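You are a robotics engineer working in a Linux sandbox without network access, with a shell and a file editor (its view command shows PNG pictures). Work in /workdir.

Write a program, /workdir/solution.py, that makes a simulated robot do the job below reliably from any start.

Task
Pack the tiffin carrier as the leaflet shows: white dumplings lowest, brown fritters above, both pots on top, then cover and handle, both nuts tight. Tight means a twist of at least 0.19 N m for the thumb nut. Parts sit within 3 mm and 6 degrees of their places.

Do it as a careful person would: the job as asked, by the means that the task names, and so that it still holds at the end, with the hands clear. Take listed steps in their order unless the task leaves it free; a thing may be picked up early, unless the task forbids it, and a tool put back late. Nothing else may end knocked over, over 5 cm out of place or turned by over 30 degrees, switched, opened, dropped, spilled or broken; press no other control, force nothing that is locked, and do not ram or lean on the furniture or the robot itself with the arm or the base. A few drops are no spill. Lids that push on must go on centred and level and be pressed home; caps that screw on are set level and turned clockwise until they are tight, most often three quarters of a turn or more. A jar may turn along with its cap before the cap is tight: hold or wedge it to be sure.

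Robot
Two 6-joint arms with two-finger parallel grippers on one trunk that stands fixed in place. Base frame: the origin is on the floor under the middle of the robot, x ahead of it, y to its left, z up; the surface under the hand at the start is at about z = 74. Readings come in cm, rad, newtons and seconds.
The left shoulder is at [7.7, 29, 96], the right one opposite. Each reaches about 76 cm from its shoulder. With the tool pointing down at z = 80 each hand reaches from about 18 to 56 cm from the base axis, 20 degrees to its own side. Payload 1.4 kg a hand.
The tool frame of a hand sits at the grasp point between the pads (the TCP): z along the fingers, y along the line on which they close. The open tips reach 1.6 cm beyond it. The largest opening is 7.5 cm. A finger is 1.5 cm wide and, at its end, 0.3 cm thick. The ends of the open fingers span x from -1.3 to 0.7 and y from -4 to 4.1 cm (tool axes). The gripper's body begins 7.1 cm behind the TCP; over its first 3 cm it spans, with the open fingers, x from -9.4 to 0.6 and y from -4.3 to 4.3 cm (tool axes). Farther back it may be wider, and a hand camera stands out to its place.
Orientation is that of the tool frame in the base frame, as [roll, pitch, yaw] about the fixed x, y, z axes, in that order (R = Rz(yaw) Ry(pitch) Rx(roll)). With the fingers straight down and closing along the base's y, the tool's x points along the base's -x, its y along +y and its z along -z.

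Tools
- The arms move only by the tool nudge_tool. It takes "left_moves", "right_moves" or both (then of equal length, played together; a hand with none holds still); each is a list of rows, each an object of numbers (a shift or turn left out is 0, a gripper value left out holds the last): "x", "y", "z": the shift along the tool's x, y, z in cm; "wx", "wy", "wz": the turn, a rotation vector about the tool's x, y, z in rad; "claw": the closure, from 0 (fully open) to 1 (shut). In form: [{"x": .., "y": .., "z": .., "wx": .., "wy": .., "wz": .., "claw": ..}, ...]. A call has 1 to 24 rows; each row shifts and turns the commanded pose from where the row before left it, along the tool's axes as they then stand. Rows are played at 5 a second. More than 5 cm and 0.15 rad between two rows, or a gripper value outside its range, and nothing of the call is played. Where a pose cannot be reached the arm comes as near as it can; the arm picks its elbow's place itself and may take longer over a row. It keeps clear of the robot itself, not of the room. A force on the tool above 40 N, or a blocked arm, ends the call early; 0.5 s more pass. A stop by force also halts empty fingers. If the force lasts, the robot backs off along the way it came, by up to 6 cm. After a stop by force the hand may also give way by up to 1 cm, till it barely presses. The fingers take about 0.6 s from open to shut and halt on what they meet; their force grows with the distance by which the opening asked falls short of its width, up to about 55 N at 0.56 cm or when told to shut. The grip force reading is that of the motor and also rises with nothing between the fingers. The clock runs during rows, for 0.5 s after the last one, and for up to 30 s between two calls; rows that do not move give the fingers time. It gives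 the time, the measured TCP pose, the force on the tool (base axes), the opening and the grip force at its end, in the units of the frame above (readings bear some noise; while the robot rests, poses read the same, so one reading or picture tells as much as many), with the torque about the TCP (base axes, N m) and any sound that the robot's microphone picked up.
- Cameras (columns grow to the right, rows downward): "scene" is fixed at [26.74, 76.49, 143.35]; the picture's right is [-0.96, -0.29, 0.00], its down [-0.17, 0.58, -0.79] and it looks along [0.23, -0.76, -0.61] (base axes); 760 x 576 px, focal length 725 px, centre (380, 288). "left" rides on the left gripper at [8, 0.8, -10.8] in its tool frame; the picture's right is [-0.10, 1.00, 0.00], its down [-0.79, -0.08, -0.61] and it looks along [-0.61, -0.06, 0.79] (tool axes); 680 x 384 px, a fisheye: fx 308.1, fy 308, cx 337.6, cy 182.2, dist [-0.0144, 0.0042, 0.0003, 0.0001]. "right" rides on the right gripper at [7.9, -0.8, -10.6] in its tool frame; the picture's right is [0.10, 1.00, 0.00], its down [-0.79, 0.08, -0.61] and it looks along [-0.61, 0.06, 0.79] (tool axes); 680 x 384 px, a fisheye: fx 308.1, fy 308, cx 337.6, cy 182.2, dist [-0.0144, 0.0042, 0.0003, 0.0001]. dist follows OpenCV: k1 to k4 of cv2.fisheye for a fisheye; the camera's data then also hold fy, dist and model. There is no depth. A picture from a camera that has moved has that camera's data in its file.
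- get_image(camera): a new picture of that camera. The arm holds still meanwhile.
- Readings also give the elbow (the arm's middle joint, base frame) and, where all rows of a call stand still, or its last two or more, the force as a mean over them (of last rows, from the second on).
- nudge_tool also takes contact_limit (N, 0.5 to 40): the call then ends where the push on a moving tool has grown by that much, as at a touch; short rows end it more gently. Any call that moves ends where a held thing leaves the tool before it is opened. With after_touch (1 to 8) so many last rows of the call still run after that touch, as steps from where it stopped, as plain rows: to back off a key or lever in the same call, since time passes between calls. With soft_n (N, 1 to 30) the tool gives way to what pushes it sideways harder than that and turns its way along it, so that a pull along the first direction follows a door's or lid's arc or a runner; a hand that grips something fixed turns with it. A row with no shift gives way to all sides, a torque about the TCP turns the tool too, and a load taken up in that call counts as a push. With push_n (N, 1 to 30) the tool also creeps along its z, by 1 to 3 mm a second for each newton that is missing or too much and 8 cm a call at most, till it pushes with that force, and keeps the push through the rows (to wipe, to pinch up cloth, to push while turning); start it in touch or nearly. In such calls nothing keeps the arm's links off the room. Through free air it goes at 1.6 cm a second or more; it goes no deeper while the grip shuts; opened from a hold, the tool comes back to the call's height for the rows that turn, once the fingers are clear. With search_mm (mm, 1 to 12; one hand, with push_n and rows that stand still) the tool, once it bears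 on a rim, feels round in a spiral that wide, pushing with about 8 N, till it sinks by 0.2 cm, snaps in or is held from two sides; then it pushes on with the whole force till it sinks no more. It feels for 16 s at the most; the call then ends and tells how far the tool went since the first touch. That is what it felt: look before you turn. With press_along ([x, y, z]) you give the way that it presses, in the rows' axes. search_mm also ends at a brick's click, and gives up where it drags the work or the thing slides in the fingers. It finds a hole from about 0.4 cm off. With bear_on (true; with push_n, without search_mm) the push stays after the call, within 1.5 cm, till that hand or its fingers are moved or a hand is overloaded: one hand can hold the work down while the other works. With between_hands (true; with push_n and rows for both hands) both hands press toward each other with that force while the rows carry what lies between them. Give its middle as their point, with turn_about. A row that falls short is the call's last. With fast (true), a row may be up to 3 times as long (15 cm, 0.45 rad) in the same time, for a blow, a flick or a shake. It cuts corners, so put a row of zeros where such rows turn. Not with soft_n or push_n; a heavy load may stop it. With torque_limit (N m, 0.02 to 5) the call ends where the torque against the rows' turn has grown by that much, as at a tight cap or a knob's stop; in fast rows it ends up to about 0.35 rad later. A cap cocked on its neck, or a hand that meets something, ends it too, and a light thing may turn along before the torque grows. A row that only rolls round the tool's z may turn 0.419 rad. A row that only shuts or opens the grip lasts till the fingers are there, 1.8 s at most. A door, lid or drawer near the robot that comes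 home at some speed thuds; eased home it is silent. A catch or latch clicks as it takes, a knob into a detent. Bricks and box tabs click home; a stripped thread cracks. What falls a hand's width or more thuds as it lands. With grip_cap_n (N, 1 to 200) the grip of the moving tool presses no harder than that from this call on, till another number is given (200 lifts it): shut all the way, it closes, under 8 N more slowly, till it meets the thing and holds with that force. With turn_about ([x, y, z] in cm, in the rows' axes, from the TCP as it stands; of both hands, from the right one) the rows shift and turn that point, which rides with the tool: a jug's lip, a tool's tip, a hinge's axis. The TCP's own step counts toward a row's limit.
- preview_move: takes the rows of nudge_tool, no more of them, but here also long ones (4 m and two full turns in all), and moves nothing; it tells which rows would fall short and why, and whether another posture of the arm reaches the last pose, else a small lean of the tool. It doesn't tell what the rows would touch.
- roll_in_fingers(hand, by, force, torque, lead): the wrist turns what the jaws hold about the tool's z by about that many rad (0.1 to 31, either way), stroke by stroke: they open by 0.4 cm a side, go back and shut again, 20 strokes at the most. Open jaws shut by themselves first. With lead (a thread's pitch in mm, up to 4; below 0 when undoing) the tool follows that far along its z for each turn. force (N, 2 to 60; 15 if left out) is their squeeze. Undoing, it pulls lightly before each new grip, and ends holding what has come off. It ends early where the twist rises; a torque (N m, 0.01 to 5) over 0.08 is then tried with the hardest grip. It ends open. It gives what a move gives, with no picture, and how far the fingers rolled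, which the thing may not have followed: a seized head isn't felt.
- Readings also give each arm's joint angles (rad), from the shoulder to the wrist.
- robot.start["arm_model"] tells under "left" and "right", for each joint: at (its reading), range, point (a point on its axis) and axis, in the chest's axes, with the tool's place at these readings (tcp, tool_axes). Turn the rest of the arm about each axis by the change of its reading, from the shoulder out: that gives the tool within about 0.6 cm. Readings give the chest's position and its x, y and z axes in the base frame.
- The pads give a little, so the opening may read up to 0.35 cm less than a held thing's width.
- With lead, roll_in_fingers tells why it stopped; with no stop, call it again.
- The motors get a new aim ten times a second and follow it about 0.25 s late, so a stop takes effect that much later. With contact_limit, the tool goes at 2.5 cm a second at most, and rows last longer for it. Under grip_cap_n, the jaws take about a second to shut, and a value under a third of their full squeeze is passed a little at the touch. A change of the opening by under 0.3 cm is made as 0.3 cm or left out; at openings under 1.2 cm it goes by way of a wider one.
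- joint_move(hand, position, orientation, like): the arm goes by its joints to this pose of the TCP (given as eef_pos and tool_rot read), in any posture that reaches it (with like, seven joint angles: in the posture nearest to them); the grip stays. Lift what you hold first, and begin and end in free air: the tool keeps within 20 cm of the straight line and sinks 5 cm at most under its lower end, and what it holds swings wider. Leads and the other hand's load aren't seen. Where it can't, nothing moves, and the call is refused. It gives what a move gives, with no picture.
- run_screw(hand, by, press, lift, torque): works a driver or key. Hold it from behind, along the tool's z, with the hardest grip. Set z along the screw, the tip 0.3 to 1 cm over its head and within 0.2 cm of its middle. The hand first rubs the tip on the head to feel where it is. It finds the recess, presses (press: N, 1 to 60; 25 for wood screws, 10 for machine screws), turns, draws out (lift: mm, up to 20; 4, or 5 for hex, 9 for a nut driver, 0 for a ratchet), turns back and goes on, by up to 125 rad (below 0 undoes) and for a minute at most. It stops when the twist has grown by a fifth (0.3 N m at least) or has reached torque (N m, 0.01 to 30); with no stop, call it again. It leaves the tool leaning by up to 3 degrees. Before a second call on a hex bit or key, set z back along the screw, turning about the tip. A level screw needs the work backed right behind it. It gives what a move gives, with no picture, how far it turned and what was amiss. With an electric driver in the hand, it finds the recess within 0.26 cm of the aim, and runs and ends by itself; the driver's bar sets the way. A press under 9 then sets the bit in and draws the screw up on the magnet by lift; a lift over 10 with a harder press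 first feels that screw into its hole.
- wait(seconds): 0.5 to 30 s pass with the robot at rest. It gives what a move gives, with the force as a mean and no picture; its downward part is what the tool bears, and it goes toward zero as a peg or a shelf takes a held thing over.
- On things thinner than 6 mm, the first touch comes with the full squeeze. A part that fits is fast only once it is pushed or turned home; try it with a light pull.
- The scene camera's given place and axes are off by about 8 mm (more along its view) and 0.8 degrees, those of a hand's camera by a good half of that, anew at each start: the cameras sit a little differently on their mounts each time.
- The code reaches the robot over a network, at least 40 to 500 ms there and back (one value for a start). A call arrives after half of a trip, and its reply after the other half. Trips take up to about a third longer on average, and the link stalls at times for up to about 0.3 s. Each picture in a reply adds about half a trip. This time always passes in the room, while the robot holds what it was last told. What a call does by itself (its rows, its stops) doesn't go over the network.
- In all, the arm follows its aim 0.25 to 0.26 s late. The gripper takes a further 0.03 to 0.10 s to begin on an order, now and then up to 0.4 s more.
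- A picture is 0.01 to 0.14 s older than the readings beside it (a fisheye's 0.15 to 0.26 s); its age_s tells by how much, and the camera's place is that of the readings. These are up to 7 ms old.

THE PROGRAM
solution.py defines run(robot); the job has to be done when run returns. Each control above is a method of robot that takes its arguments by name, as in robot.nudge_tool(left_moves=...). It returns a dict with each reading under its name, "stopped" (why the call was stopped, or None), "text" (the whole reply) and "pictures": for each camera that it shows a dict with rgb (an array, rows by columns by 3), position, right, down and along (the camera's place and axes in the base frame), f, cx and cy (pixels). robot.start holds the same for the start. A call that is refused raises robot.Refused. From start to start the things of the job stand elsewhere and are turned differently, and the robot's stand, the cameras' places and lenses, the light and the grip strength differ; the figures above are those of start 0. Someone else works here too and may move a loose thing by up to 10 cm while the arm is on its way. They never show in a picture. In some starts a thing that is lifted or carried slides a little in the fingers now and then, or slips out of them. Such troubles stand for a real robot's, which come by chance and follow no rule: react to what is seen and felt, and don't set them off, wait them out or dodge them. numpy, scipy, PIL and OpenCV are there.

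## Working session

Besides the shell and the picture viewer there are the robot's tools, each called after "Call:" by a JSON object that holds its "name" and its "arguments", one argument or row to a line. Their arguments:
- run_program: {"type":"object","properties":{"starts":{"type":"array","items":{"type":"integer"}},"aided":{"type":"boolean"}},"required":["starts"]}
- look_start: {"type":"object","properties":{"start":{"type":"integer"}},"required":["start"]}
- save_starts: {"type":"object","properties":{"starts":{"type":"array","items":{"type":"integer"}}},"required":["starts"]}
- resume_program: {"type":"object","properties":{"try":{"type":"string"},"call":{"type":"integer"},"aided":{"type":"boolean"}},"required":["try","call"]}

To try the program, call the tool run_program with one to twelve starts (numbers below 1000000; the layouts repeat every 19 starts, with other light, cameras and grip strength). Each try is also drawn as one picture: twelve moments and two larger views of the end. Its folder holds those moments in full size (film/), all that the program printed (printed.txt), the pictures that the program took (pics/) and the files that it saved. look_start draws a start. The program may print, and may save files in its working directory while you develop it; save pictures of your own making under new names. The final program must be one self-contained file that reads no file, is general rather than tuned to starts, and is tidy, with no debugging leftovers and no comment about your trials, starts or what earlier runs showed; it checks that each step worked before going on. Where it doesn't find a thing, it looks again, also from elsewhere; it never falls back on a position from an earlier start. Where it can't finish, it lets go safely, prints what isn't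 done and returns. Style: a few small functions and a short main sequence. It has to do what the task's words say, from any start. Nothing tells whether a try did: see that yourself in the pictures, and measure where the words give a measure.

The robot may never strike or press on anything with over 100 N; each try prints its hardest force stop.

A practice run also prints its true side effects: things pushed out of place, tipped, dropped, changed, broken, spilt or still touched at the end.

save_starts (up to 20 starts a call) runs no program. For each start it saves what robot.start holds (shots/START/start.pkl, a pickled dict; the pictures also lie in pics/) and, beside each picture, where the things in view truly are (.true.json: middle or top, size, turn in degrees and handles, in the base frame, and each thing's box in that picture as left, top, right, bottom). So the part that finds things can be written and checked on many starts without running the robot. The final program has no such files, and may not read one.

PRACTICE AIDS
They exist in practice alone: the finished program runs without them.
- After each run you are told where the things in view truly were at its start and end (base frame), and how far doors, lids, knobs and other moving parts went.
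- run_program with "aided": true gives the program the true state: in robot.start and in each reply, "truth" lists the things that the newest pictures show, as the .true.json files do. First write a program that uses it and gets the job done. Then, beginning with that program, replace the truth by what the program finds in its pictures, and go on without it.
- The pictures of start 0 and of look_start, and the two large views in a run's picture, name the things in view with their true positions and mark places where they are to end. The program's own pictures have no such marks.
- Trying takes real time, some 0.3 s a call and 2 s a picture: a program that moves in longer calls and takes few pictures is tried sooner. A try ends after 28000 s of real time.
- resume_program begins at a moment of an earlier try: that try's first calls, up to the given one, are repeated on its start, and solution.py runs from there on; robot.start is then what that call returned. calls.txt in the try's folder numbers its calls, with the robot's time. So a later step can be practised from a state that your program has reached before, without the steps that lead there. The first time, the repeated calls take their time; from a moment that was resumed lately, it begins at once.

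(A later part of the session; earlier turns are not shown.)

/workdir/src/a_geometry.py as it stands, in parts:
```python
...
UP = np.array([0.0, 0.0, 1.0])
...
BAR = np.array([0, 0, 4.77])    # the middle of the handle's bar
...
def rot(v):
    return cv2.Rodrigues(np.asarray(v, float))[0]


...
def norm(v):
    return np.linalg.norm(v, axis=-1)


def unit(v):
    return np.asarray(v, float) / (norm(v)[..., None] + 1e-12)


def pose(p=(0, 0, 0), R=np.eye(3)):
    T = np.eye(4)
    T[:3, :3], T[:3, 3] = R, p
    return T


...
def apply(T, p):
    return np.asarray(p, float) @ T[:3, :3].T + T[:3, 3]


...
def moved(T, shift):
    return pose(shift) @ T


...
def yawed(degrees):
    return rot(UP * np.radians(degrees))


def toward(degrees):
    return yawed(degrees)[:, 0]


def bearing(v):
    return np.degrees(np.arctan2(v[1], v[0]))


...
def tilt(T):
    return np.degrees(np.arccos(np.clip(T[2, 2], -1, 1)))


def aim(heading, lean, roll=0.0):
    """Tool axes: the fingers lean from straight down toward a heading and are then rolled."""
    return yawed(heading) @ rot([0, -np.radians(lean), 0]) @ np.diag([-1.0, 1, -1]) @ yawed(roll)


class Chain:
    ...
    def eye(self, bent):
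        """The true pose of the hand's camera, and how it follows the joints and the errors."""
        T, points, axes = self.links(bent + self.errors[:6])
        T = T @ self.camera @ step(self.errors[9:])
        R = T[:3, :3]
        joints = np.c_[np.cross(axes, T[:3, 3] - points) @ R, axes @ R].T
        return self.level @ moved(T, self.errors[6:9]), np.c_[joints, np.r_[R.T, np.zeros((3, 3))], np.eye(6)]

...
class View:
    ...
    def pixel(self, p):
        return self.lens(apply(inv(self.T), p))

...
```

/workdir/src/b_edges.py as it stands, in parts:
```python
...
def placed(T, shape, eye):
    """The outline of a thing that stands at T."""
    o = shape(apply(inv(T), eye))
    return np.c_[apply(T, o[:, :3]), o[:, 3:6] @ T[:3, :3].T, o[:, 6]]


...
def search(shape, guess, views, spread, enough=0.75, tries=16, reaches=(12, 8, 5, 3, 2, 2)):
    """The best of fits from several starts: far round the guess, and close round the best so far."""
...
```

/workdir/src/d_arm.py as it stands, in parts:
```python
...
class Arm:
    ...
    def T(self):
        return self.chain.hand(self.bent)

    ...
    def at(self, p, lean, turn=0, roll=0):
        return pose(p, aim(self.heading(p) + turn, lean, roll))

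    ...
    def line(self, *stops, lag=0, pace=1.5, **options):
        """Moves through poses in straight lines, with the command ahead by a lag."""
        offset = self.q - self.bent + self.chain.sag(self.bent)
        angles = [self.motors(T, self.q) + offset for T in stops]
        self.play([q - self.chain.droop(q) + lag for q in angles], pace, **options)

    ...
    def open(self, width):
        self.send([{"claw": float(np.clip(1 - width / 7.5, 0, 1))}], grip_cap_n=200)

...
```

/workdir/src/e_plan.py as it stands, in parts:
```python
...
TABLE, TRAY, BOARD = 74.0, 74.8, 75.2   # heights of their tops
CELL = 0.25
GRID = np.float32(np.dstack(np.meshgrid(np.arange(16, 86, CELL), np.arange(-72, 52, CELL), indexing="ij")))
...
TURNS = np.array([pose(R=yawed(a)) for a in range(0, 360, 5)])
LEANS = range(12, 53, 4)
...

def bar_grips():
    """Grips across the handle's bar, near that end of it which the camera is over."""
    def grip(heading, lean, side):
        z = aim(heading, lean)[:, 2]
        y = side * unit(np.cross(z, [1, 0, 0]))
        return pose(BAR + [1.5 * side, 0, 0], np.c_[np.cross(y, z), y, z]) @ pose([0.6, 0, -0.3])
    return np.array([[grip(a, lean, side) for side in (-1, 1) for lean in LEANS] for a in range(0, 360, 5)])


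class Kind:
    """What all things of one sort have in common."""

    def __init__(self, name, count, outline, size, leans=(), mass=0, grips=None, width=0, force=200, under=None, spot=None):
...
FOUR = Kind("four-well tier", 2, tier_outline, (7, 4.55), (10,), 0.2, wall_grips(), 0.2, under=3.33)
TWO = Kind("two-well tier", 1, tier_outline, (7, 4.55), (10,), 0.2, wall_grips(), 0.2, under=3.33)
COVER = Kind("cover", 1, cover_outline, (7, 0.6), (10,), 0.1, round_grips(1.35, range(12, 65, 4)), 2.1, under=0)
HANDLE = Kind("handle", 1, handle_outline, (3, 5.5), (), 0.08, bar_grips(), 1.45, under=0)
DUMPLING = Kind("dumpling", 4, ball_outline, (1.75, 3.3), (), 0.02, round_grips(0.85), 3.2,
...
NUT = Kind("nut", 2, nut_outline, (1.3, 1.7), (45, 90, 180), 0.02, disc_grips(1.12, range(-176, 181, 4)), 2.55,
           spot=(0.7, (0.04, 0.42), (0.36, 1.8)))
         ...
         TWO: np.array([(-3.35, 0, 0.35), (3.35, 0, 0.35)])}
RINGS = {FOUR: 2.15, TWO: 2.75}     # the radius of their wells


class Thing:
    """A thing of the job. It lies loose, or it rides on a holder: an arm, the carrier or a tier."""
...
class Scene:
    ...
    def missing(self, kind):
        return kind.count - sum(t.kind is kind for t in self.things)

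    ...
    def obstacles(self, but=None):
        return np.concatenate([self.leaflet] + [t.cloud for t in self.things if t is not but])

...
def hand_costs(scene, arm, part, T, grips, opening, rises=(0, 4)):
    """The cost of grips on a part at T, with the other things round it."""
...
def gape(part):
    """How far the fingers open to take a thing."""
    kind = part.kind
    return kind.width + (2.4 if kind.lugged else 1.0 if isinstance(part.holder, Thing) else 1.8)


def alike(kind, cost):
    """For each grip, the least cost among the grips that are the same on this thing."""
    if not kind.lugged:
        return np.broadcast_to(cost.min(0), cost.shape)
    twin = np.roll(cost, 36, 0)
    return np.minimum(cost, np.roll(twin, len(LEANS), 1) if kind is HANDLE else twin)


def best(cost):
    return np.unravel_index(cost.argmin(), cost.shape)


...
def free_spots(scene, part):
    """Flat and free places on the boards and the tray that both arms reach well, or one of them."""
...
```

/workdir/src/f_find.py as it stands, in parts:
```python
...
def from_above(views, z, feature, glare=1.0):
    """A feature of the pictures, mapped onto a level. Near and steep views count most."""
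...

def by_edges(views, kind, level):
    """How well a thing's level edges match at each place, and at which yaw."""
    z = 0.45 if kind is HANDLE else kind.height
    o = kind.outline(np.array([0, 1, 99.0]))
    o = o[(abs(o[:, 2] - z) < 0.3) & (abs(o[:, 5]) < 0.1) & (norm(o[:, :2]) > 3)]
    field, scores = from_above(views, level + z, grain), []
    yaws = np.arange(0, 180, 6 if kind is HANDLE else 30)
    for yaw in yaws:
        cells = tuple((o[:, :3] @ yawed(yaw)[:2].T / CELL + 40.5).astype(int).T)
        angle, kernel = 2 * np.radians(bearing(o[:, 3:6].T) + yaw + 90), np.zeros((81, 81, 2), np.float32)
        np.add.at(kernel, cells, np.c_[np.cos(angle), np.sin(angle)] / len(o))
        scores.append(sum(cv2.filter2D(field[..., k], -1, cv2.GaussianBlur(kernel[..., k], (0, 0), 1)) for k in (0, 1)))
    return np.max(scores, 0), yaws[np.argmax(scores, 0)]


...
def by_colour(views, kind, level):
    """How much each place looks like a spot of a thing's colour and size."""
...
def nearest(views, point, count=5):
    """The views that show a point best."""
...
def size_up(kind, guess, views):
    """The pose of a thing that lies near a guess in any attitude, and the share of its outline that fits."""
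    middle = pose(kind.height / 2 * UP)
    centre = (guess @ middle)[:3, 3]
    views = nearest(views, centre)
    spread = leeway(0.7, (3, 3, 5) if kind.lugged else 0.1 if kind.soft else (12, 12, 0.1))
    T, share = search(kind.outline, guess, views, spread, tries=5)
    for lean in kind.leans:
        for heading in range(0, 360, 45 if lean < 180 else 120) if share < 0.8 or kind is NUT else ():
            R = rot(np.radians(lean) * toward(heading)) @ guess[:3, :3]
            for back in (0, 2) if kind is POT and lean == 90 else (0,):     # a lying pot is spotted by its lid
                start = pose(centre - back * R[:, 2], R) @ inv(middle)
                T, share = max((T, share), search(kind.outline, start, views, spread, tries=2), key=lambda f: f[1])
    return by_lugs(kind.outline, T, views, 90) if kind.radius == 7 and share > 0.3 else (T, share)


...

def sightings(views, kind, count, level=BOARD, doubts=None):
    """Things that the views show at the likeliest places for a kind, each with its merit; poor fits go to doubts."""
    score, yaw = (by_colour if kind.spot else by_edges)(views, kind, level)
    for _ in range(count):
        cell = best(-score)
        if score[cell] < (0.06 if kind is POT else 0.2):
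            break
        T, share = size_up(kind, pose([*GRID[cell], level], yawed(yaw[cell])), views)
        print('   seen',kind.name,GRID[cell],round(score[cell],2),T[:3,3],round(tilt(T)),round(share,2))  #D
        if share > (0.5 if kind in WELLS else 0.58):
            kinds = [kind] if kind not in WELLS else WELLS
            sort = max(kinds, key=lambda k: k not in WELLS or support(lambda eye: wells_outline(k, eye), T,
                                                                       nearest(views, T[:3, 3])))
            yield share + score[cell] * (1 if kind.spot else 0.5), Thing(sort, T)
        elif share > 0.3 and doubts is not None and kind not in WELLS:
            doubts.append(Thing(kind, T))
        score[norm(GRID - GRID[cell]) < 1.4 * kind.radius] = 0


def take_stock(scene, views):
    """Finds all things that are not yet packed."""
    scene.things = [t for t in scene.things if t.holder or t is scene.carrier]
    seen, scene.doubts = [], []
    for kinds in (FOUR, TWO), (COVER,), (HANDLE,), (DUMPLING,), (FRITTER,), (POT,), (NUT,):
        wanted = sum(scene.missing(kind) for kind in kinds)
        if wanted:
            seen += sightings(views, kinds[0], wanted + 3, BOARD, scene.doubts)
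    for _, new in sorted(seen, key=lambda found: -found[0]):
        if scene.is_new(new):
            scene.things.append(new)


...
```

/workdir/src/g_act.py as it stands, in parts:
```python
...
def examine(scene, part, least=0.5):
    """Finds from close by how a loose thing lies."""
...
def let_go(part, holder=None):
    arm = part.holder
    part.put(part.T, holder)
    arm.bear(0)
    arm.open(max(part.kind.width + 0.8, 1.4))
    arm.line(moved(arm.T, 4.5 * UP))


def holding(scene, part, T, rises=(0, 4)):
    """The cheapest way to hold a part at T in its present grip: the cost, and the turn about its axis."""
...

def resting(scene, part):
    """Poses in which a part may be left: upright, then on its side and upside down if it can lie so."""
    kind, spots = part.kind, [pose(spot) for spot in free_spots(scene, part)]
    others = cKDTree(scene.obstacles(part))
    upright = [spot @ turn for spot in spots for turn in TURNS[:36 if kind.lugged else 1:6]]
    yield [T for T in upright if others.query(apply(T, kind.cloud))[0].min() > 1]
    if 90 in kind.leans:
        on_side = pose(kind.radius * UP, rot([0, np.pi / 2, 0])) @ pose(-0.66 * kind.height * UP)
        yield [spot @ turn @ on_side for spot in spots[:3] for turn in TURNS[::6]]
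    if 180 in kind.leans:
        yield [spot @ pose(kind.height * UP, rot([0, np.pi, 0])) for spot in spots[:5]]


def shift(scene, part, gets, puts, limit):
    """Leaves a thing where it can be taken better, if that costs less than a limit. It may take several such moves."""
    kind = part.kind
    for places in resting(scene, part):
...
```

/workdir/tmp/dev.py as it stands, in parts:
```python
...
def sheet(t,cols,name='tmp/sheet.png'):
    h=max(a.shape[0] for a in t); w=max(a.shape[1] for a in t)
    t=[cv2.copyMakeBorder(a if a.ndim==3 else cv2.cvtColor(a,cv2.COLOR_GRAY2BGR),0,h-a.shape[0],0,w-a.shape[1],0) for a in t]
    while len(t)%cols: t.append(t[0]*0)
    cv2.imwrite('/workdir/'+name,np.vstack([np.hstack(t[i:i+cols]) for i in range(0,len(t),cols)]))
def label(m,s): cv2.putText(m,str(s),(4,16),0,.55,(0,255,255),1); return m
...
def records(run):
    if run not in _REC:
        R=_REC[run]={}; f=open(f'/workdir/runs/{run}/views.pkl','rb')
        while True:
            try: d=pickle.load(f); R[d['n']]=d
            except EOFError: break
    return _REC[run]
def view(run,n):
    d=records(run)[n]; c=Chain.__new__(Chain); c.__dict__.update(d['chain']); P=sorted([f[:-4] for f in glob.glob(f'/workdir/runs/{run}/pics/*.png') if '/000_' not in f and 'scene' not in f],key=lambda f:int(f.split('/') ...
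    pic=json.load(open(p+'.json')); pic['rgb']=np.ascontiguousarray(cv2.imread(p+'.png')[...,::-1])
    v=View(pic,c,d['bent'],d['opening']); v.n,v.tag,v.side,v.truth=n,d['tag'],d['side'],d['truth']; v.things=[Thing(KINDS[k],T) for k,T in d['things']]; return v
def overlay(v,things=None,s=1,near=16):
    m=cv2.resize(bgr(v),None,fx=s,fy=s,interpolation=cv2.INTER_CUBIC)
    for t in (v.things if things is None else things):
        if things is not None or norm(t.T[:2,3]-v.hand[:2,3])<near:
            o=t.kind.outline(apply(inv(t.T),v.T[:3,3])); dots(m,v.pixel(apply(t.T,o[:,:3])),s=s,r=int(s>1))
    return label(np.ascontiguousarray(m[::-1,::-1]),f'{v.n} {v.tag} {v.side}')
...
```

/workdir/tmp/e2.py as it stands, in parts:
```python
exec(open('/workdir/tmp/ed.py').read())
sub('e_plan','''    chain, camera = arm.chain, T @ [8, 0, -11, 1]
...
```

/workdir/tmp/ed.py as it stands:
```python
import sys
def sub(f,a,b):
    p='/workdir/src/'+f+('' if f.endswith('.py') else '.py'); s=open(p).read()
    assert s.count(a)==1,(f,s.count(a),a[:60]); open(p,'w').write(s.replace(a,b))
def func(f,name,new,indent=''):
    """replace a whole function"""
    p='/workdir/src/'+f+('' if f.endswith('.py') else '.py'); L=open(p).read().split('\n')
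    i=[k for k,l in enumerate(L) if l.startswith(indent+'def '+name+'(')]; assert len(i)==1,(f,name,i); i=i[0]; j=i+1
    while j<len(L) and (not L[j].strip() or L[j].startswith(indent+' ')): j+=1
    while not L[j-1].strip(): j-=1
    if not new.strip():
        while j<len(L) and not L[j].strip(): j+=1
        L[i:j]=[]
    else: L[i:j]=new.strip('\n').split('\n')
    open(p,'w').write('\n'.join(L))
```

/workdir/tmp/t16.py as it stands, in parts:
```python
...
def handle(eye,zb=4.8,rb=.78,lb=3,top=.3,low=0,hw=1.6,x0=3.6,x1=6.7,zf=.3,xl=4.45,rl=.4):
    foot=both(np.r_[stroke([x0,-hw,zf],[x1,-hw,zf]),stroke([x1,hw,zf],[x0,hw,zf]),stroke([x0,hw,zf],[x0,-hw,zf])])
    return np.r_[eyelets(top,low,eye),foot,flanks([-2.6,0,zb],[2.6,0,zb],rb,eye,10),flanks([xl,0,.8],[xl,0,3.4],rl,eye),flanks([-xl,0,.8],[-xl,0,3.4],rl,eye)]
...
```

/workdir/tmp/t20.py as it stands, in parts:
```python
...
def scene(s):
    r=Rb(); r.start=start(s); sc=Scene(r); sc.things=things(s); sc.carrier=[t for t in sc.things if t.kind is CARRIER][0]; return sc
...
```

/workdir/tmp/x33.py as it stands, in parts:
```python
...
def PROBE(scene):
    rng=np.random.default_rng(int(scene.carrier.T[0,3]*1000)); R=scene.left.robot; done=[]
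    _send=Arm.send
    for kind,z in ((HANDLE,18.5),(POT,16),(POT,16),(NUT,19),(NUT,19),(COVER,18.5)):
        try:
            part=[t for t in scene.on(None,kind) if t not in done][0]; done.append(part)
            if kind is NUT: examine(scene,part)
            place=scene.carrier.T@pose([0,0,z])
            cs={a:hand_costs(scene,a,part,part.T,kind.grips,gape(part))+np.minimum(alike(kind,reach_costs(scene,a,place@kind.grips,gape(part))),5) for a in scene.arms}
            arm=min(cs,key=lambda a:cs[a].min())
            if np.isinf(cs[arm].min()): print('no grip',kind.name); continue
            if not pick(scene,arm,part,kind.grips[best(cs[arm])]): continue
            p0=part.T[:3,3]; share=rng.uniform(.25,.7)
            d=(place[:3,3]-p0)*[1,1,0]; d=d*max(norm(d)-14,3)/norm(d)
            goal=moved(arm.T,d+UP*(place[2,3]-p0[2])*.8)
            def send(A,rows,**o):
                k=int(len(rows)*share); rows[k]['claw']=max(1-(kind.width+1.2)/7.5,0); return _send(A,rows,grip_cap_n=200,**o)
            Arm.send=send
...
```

View /workdir/tmp/sheet.png

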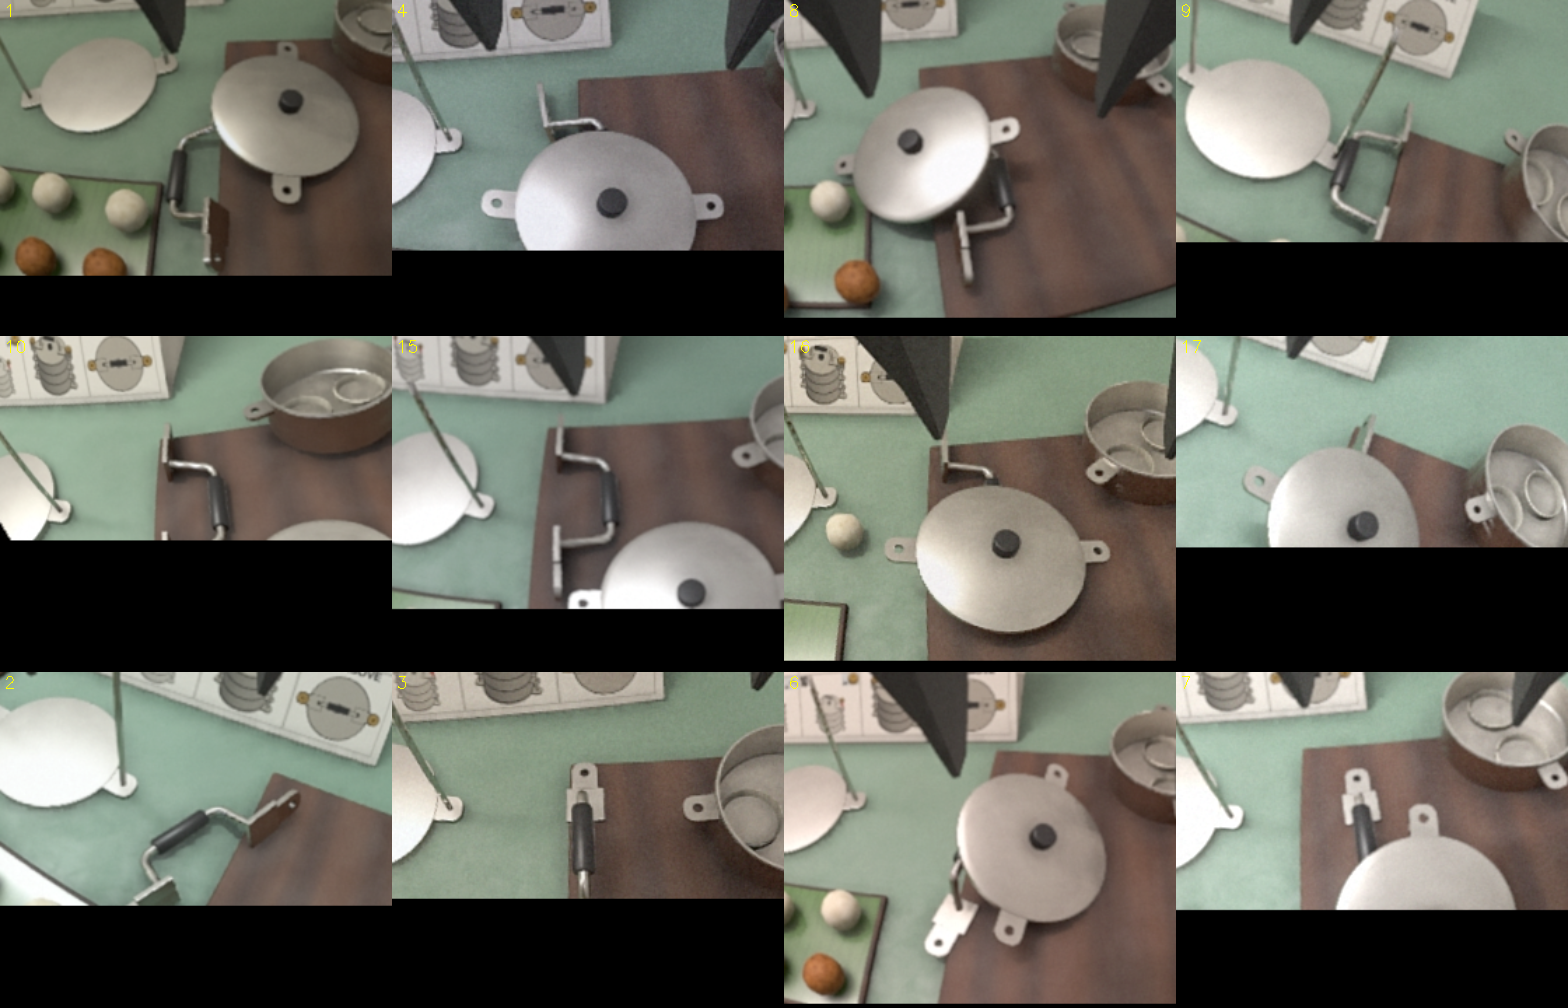

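```bash
cd /workdir && cp -r src old/src063 && cat > tmp/e1.py <<'E'
exec(open('/workdir/tmp/ed.py').read())
func('a_geometry','ray','','    ')
func('e_plan','bar_grips','''
def bar_grips():
    """Grips across the handle's bar, near that end of it which the camera is over; shallow ones for a fallen handle."""
    def grip(z, back=0):
        y = unit(np.cross(z, [1, 0, 0]))
        return pose(BAR + [1.5, 0, 0] - back * unit(z * [0, 1, 1]), np.c_[np.cross(y, z), y, z]) @ pose([0.6, 0, -0.3])
    standing = [grip(aim(heading, lean)[:, 2]) for heading in range(0, 360, 5) for lean in LEANS]
    fallen = [grip(rot([np.radians(side * roll), 0, 0]) @ aim(0, lean)[:, 2], 1.77 * toward(43 - lean)[0] - 0.55)
              for side in (1, -1) for roll in range(74, 127, 3) for lean in (0, 12, 24, 36)]
    half = np.reshape(standing + fallen, (36, -1, 4, 4))
    return np.r_[half, TURNS[36] @ half]
''')
sub('e_plan','handle_outline, (3, 5.5), (), 0.08','handle_outline, (3, 5.5), (15, 100), 0.08')
sub('e_plan','''    if not kind.lugged:
        return np.broadcast_to(cost.min(0), cost.shape)
    twin = np.roll(cost, 36, 0)
    return np.minimum(cost, np.roll(twin, len(LEANS), 1) if kind is HANDLE else twin)
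''','''    return np.minimum(cost, np.roll(cost, 36, 0)) if kind.lugged else np.broadcast_to(cost.min(0), cost.shape)
''')
sub('e_plan','''RINGS = {FOUR: 2.15, TWO: 2.75}     # the radius of their wells
''','''RINGS = {FOUR: 2.15, TWO: 2.75}     # the radius of their wells
UPRIGHT = np.eye(4)
FALLEN = pose(1.6 * UP, rot([np.radians(100), 0, 0]))   # how the handle lies on its side
''')
func('f_find','by_edges','''
def by_edges(views, kind, level, rest):
    """How well a thing's level edges match at each place, and at which yaw."""
    z = 1.05 if rest is FALLEN else 0.45 if kind is HANDLE else kind.height
    o = placed(rest, kind.outline, np.array([0, 1, 99.0]))
    o = o[(abs(o[:, 2] - z) < 0.3) & (abs(o[:, 5]) < 0.2) & (norm(o[:, :2]) > 3)]
    field, scores = from_above(views, level + z, grain), []
    yaws = np.arange(0, 360 if rest is FALLEN else 180, 6 if kind is HANDLE else 30)
    for yaw in yaws:
        cells = tuple((o[:, :3] @ yawed(yaw)[:2].T / CELL + 40.5).astype(int).T)
        angle, kernel = 2 * np.radians(bearing(o[:, 3:6].T) + yaw + 90), np.zeros((81, 81, 2), np.float32)
        np.add.at(kernel, cells, np.c_[np.cos(angle), np.sin(angle)] / len(o))
        scores.append(sum(cv2.filter2D(field[..., k], -1, cv2.GaussianBlur(kernel[..., k], (0, 0), 1)) for k in (0, 1)))
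    return np.max(scores, 0), yaws[np.argmax(scores, 0)]
''')
sub('f_find','''        for heading in range(0, 360, 45 if lean < 180 else 120) if share < 0.8 or kind is NUT else ():
            R = rot(np.radians(lean) * toward(heading)) @ guess[:3, :3]
''','''        headings = range(0, 360, 180 if kind is HANDLE else 45 if lean < 180 else 120)
        for heading in headings if share < 0.8 or kind is NUT else ():
            R = guess[:3, :3] @ rot(np.radians(lean) * toward(heading))
''')
sub('f_find','def sightings(views, kind, count, level=BOARD, doubts=None):','def sightings(views, kind, count, level=BOARD, doubts=None, rest=UPRIGHT):')
sub('f_find','score, yaw = (by_colour if kind.spot else by_edges)(views, kind, level)','score, yaw = by_colour(views, kind, level) if kind.spot else by_edges(views, kind, level, rest)')
sub('f_find','pose([*GRID[cell], level], yawed(yaw[cell])), views)','pose([*GRID[cell], level], yawed(yaw[cell])) @ rest, views)')
sub('f_find','''    for _, new in sorted(seen''','''    if scene.missing(HANDLE) and not any(merit > 0.9 and t.kind is HANDLE for merit, t in seen):
        seen += sightings(views, HANDLE, 6, TRAY, scene.doubts, FALLEN)
    for _, new in sorted(seen''')
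sub('g_act','''    arm.line(moved(arm.T, 4.5 * UP))


def holding''','''    arm.line(moved(arm.T, 4.5 * unit(UP - arm.T[2, 1] * arm.T[:3, 1])))     # up, within the fingers' plane


def holding''')
func('g_act','resting','''
def resting(scene, part):
    """Poses in which a part may be left: upright, then tipped so that it rocks upright, on its side or upside down."""
    kind, spots = part.kind, [pose(spot) for spot in free_spots(scene, part)]
    others = cKDTree(scene.obstacles(part))
    upright = [spot @ turn for spot in spots for turn in TURNS[:36 if kind.lugged else 1:6]]
    upright = [T for T in upright if others.query(apply(T, kind.cloud))[0].min() > 1]
    yield upright
    if kind is HANDLE:
        yield [T @ pose(0.6 * UP, rot([0.35 * side, 0, 0])) for T in upright for side in (1, -1)]
    if 90 in kind.leans:
        on_side = pose(kind.radius * UP, rot([0, np.pi / 2, 0])) @ pose(-0.66 * kind.height * UP)
        yield [spot @ turn @ on_side for spot in spots[:3] for turn in TURNS[::6]]
    if 180 in kind.leans:
        yield [spot @ pose(kind.height * UP, rot([0, np.pi, 0])) for spot in spots[:5]]
''')
sub('g_act','''        if kind is NUT:
            examine(scene, part)
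        gets = {arm: hand_costs(scene, arm, part, part.T, kind.grips, gape(part)) for arm in scene.arms}
''','''        if kind is NUT or kind is HANDLE and tilt(part.T) > 10:
            examine(scene, part)
        blocked = np.where(abs((part.T @ kind.grips)[..., 2, 1]) < 0.6, 0, np.inf)      # no finger passes under a thing
        gets = {arm: blocked + hand_costs(scene, arm, part, part.T, kind.grips, gape(part)) for arm in scene.arms}
''')
E
python3 tmp/e1.py && cat > tmp/t101.py <<'E'
exec(open('/workdir/tmp/dev.py').read())
import re
s=int(sys.argv[1])
run=f'063_start{s}'; L=open(f'runs/{run}/out.txt').read()
m=re.search(r'END handle (\[.*?\]) (\d+)',L)
c=np.array(eval(m.group(1))); R=records(run); N=sorted(R); last=[]
for n in N[::-1]:
    if R[n]['tag']!='tour': break
    last.append(n)
V=[view(run,n) for n in last[::-1]]
print('==',s,c,m.group(2))
for rest,lev,n in (UPRIGHT,BOARD,4),(FALLEN,TRAY,6):
    t0=time.time()
    for merit,t in sightings(V,HANDLE,n,lev,[],rest): print('  FOUND',round(merit,2),t.middle,tilt(t.T))
    print('  t',round(time.time()-t0,1))
E
nproc; for s in 1 9 10 15 2 8 3; do python3 tmp/t101.py $s > tmp/o_$s.txt 2>&1 & done; wait; for s in 1 9 10 15 2 8 3; do cat tmp/o_$s.txt; done; grep -h "seen handle" runs/062_*/out.txt | awk '$NF>0.5' | head -30
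```

```text
2
== 1 [ 51.2 -30.3  75.7] 115
   seen handle [ 57. -39.] 0.27 [ 56.07 -38.91  76.52] 6 0.38
   seen handle [39.75 51.75] 0.22 [39.96 48.36 78.13] 97 0.15
   seen handle [53.   51.75] 0.22 [52.38 48.34 77.75] 93 0.18
  t 12.0
   seen handle [44.25 31.  ] 0.6 [43.6  31.79 76.77] 112 0.37
   seen handle [ 62. -37.] 0.53 [ 62.74 -36.9   77.23] 117 0.18
   seen handle [65.75 27.75] 0.53 [65.93 28.14 76.59] 98 0.22
   seen handle [45. 25.] 0.53 [44.61 25.2  76.75] 98 0.29
   seen handle [43.5 35.5] 0.53 [43.01 34.86 76.43] 101 0.39
   seen handle [37.5 44. ] 0.53 [37.51 48.76 78.86] 160 0.17
  t 12.6
== 9 [ 56.2 -25.   75.5] 91
   seen handle [ 44.75 -42.5 ] 0.26 [ 44.83 -42.72  75.17] 2 0.3
   seen handle [41.5 17.5] 0.23 [41.07 17.6  75.68] 1 0.25
   seen handle [ 48.25 -25.75] 0.22 [ 48.59 -22.55  77.4 ] 102 0.31
   seen handle [56.   28.25] 0.21 [55.89 28.29 75.95] 1 0.25
  t 15.5
   seen handle [ 55.25 -27.25] 0.61 [ 55.17 -27.51  75.82] 92 0.57
   seen handle [39.75 28.  ] 0.6 [39.88 27.71 75.56] 87 0.24
   seen handle [ 36.75 -19.  ] 0.55 [ 36.71 -19.6   77.05] 115 0.23
   seen handle [40.25 22.  ] 0.53 [39.67 22.58 77.27] 113 0.24
   seen handle [39.5 32.5] 0.53 [39.24 31.95 76.4 ] 99 0.29
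   seen handle [63.5 32.5] 0.52 [63.13 32.51 75.06] 82 0.35
  t 10.8
== 10 [ 60.  -33.6  76.4] 100
   seen handle [ 50.25 -43.25] 0.32 [ 50.3  -43.39  75.07] 6 0.35
   seen handle [36.75 37.25] 0.21 [36.58 37.75 74.78] 3 0.25
  t 5.4
   seen handle [ 60. -31.] 0.66 [ 59.89 -30.85  76.57] 100 0.58
   seen handle [48.25 32.5 ] 0.65 [47.47 33.01 77.3 ] 113 0.3
   seen handle [44.   31.75] 0.57 [43.58 31.86 76.57] 99 0.38
   seen handle [48.5  36.75] 0.57 [48.26 36.48 76.97] 114 0.36
   seen handle [46.   26.75] 0.54 [46.29 26.8  76.6 ] 99 0.33
   seen handle [52.25 31.  ] 0.51 [52.03 30.29 76.21] 97 0.3
  t 16.0
== 15 [ 51.  -29.9  76.4] 100
   seen handle [ 42. -38.] 0.3 [ 42.06 -38.03  75.26] 20 0.36
  t 4.1
   seen handle [ 51.25 -27.25] 0.7 [ 51.33 -27.16  76.87] 101 0.62
  FOUND 0.97 [ 51.49 -29.85  76.35] 100.93827665510877
   seen handle [34.   32.75] 0.62 [33.38 32.46 77.36] 115 0.31
   seen handle [36.75 29.5 ] 0.58 [36.51 29.41 76.85] 98 0.22
   seen handle [60.5  32.75] 0.56 [60.57 31.79 75.96] 98 0.23
   seen handle [30.75 35.5 ] 0.53 [31.13 34.63 77.24] 117 0.28
   seen handle [30.25 28.  ] 0.51 [30.79 28.27 74.88] 87 0.3
  t 14.8
== 2 [ 49.  -13.4  75.7] 110
   seen handle [29. 14.] 0.24 [26.9  13.52 76.1 ] 96 0.33
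   seen handle [36.25 26.  ] 0.22 [35.65 26.13 75.45] 3 0.27
   seen handle [ 31.75 -41.25] 0.22 [ 31.7  -41.21  75.37] 2 0.47
   seen handle [41.  18.5] 0.21 [41.27 18.45 74.47] 5 0.21
  t 8.4
   seen handle [34.   34.75] 0.64 [32.81 35.03 77.37] 118 0.3
   seen handle [36.25 38.5 ] 0.56 [36.18 38.38 75.5 ] 86 0.25
   seen handle [55.25 39.75] 0.55 [54.78 39.48 75.67] 82 0.28
   seen handle [35.25 30.  ] 0.52 [34.94 30.5  75.2 ] 86 0.26
   seen handle [ 32.75 -10.  ] 0.51 [ 29.76 -10.08  72.78] 7 0.27
   seen handle [ 31.75 -39.75] 0.5 [ 31.66 -39.65  76.07] 100 0.13
  t 14.0
== 8 [ 54.9 -38.   76.4] 100
   seen handle [43.   51.75] 0.24 [43.49 50.75 75.42] 14 0.19
   seen handle [56.   51.75] 0.23 [56.88 51.92 74.07] 13 0.18
   seen handle [40. 40.] 0.22 [37.57 38.98 77.79] 99 0.22
   seen handle [ 26.5  -52.25] 0.21 [ 25.7  -51.49  76.  ] 14 0.18
  t 8.6
   seen handle [43.75 29.25] 0.6 [43.11 28.53 77.23] 115 0.26
   seen handle [44.5 35. ] 0.55 [44.4  34.28 77.02] 116 0.37
   seen handle [48.75 28.75] 0.52 [47.99 29.08 76.75] 119 0.31
   seen handle [ 31.75 -47.25] 0.51 [ 31.94 -50.01  73.49] 4 0.2
   seen handle [ 55.25 -32.25] 0.51 [ 51.83 -29.63  78.25] 161 0.2
   seen handle [ 44.75 -43.  ] 0.51 [ 44.38 -42.49  76.24] 106 0.26
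  t 14.7
== 3 [ 45.4 -34.5  78. ] 0
   seen handle [ 44.5  -34.25] 0.4 [ 44.72 -34.36  74.89] 0 0.85
  FOUND 1.05 [ 44.71 -34.33  77.64] 0.49069376057950564
   seen handle [ 30.  -50.5] 0.26 [ 29.96 -50.6   75.27] 0 0.43
   seen handle [27.75 30.75] 0.25 [27.44 31.78 75.25] 16 0.34
   seen handle [ 32.  -32.5] 0.24 [ 31.4  -32.33  75.99] 2 0.32
  t 6.9
   seen handle [27.75 29.5 ] 0.64 [27.69 29.87 75.76] 84 0.29
   seen handle [27.75 25.25] 0.57 [27.98 25.23 75.78] 86 0.27
   seen handle [ 26.75 -55.25] 0.55 [ 26.37 -55.15  76.45] 101 0.22
   seen handle [ 66.5  -38.75] 0.55 [ 66.88 -38.64  76.15] 101 0.29
   seen handle [24.25 32.5 ] 0.55 [24.12 31.94 76.22] 99 0.37
   seen handle [53.75 24.  ] 0.54 [53.92 24.37 75.13] 87 0.25
  t 16.5
   seen handle [ 58.75 -30.5 ] 0.44 [ 58.86 -30.43  75.16] 0 0.81
   seen handle [ 51.25 -34.75] 0.42 [ 51.38 -34.67  75.12] 0 0.82
   seen handle [ 51.25 -34.75] 0.43 [ 51.28 -34.67  75.26] 1 0.72
   seen handle [ 51.25 -34.5 ] 0.43 [ 51.21 -34.64  75.35] 1 0.78
   seen handle [ 49.   -38.75] 0.4 [ 49.25 -38.89  75.09] 0 0.82
   seen handle [ 49.25 -38.75] 0.39 [ 49.44 -38.87  74.78] 0 0.74
   seen handle [ 49.25 -38.75] 0.42 [ 49.19 -38.89  75.2 ] 1 0.74
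   seen handle [ 54.5 -27.5] 0.42 [ 54.68 -27.43  75.12] 0 0.85
   seen handle [ 54.5 -27.5] 0.43 [ 54.63 -27.44  75.24] 1 0.83
   seen handle [ 48.5 -31.5] 0.41 [ 48.6  -31.52  75.14] 0 0.85
   seen handle [ 48.5 -31.5] 0.4 [ 48.25 -31.39  75.65] 1 0.79
   seen handle [ 48.5 -31.5] 0.37 [ 48.42 -31.42  75.43] 0 0.78
   seen handle [ 58.5  -34.75] 0.47 [ 58.52 -34.82  75.11] 0 0.84
   seen handle [ 58.5  -34.75] 0.45 [ 58.66 -34.82  75.  ] 0 0.75
   seen handle [ 58.5  -34.75] 0.47 [ 58.62 -34.83  74.96] 0 0.76
   seen handle [ 58.5  -34.75] 0.46 [ 58.61 -34.79  75.04] 0 0.78
   seen handle [ 58.5  -34.75] 0.44 [ 58.73 -34.79  74.93] 0 0.77
   seen handle [ 58.5  -34.75] 0.47 [ 58.7  -34.84  74.94] 1 0.76
   seen handle [ 58.5  -34.75] 0.46 [ 58.66 -34.83  75.04] 1 0.77
   seen handle [ 58.5  -34.75] 0.47 [ 58.6  -34.83  75.05] 0 0.77
   seen handle [ 58.5  -34.75] 0.45 [ 58.76 -34.81  74.85] 0 0.76
   seen handle [ 58.5  -34.75] 0.47 [ 58.63 -34.85  75.04] 0 0.78
   seen handle [ 55.25 -34.75] 0.43 [ 55.4  -34.84  75.15] 1 0.81
   seen handle [ 49.5 -23.5] 0.4 [ 49.54 -23.57  75.14] 0 0.78
   seen handle [ 46.75 -38.75] 0.42 [ 46.73 -38.85  75.06] 1 0.78
   seen handle [ 49. -32.] 0.43 [ 49.05 -32.08  75.11] 0 0.84
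   seen handle [ 50.5  -28.25] 0.47 [ 50.66 -28.31  75.15] 0 0.8
   seen handle [ 50.75 -28.25] 0.43 [ 50.63 -28.31  75.23] 1 0.83
   seen handle [ 50.5  -28.25] 0.46 [ 50.54 -28.31  75.32] 0 0.78
   seen handle [ 50.75 -28.25] 0.43 [ 50.45 -28.26  75.47] 1 0.84
```

```bash
cd /workdir && cat > tmp/t102.py <<'E'
exec(open('/workdir/tmp/dev.py').read())
import re
tiles=[]
for s in (9,10,15,2,1,8):
    run=f'063_start{s}'; L=open(f'runs/{run}/out.txt').read()
    m=re.search(r'END handle (\[.*?\]) (\d+)',L)
    c=np.array(eval(m.group(1))); R=records(run); N=sorted(R); last=[]
    for n in N[::-1]:
        if R[n]['tag']!='tour': break
        last.append(n)
    V=[view(run,n) for n in last[::-1]]
    sc,yaw=by_edges(V,HANDLE,TRAY,FALLEN)
    m=np.where(norm(GRID-c[:2])<4.5,sc,0); cell=best(-m)
    T,share=size_up(HANDLE,pose([*GRID[cell],TRAY],yawed(yaw[cell]))@FALLEN,V)
    print(s,c,GRID[cell],round(sc[cell],2),yaw[cell],apply(T,2.75*UP),tilt(T),share,len(nearest(V,c)))
    def dark(logs): return np.clip((-2.0-logs.max(-1,keepdims=True))/0.3+.5,0,1)
    im=from_above(V,TRAY+.8,lambda l:np.exp(l)); i,j=cell
    im=cv2.copyMakeBorder(im,60,60,60,60,0)[i:i+120,j:j+120]
    tiles.append(label(np.ascontiguousarray(cv2.resize((255*np.clip(im,0,1)**.7).astype(np.uint8)[::-1,::-1,::-1],(390,390))),s))
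    for v in nearest(V,c)[:2]:
        u=v.pixel(c).astype(int); big=overlay(v,[Thing(HANDLE,T)],2)[::-1,::-1]
        tiles.append(np.ascontiguousarray(cv2.copyMakeBorder(big,200,200,260,260,0)[2*u[1]+5:2*u[1]+395,2*u[0]+65:2*u[0]+455][::-1,::-1]))
    while len(tiles)%3: tiles.append(tiles[0]*0)
tiles=[tiles[3*(k//3)+k%3] for k in range(len(tiles))]
sheet(tiles[:12],3)
E
python3 tmp/t102.py
```

```text
9 [ 56.2 -25.   75.5] [ 55.25 -27.25] 0.61 180 [ 55.15 -24.77  75.74] 91.70398279415453 0.5733788395904437 3
10 [ 60.  -33.6  76.4] [ 60. -31.] 0.66 6 [ 60.09 -33.55  76.09] 99.93268397812709 0.5769230769230769 5
15 [ 51.  -29.9  76.4] [ 51.25 -27.25] 0.7 6 [ 51.49 -29.85  76.35] 100.93827665510877 0.6242990654205608 3
2 [ 49.  -13.4  75.7] [ 46.75 -16.  ] 0.48 150 [ 48.6  -13.8   75.44] 106.22317962655005 0.6155440414507772 5
1 [ 51.2 -30.3  75.7] [ 49.75 -33.  ] 0.5 174 [ 50.92 -30.42  75.39] 105.47263895147094 0.5 4
8 [ 54.9 -38.   76.4] [ 52.75 -35.25] 0.39 6 [ 52.86 -38.47  75.87] 86.8071635494202 0.33591331269349844 4
```

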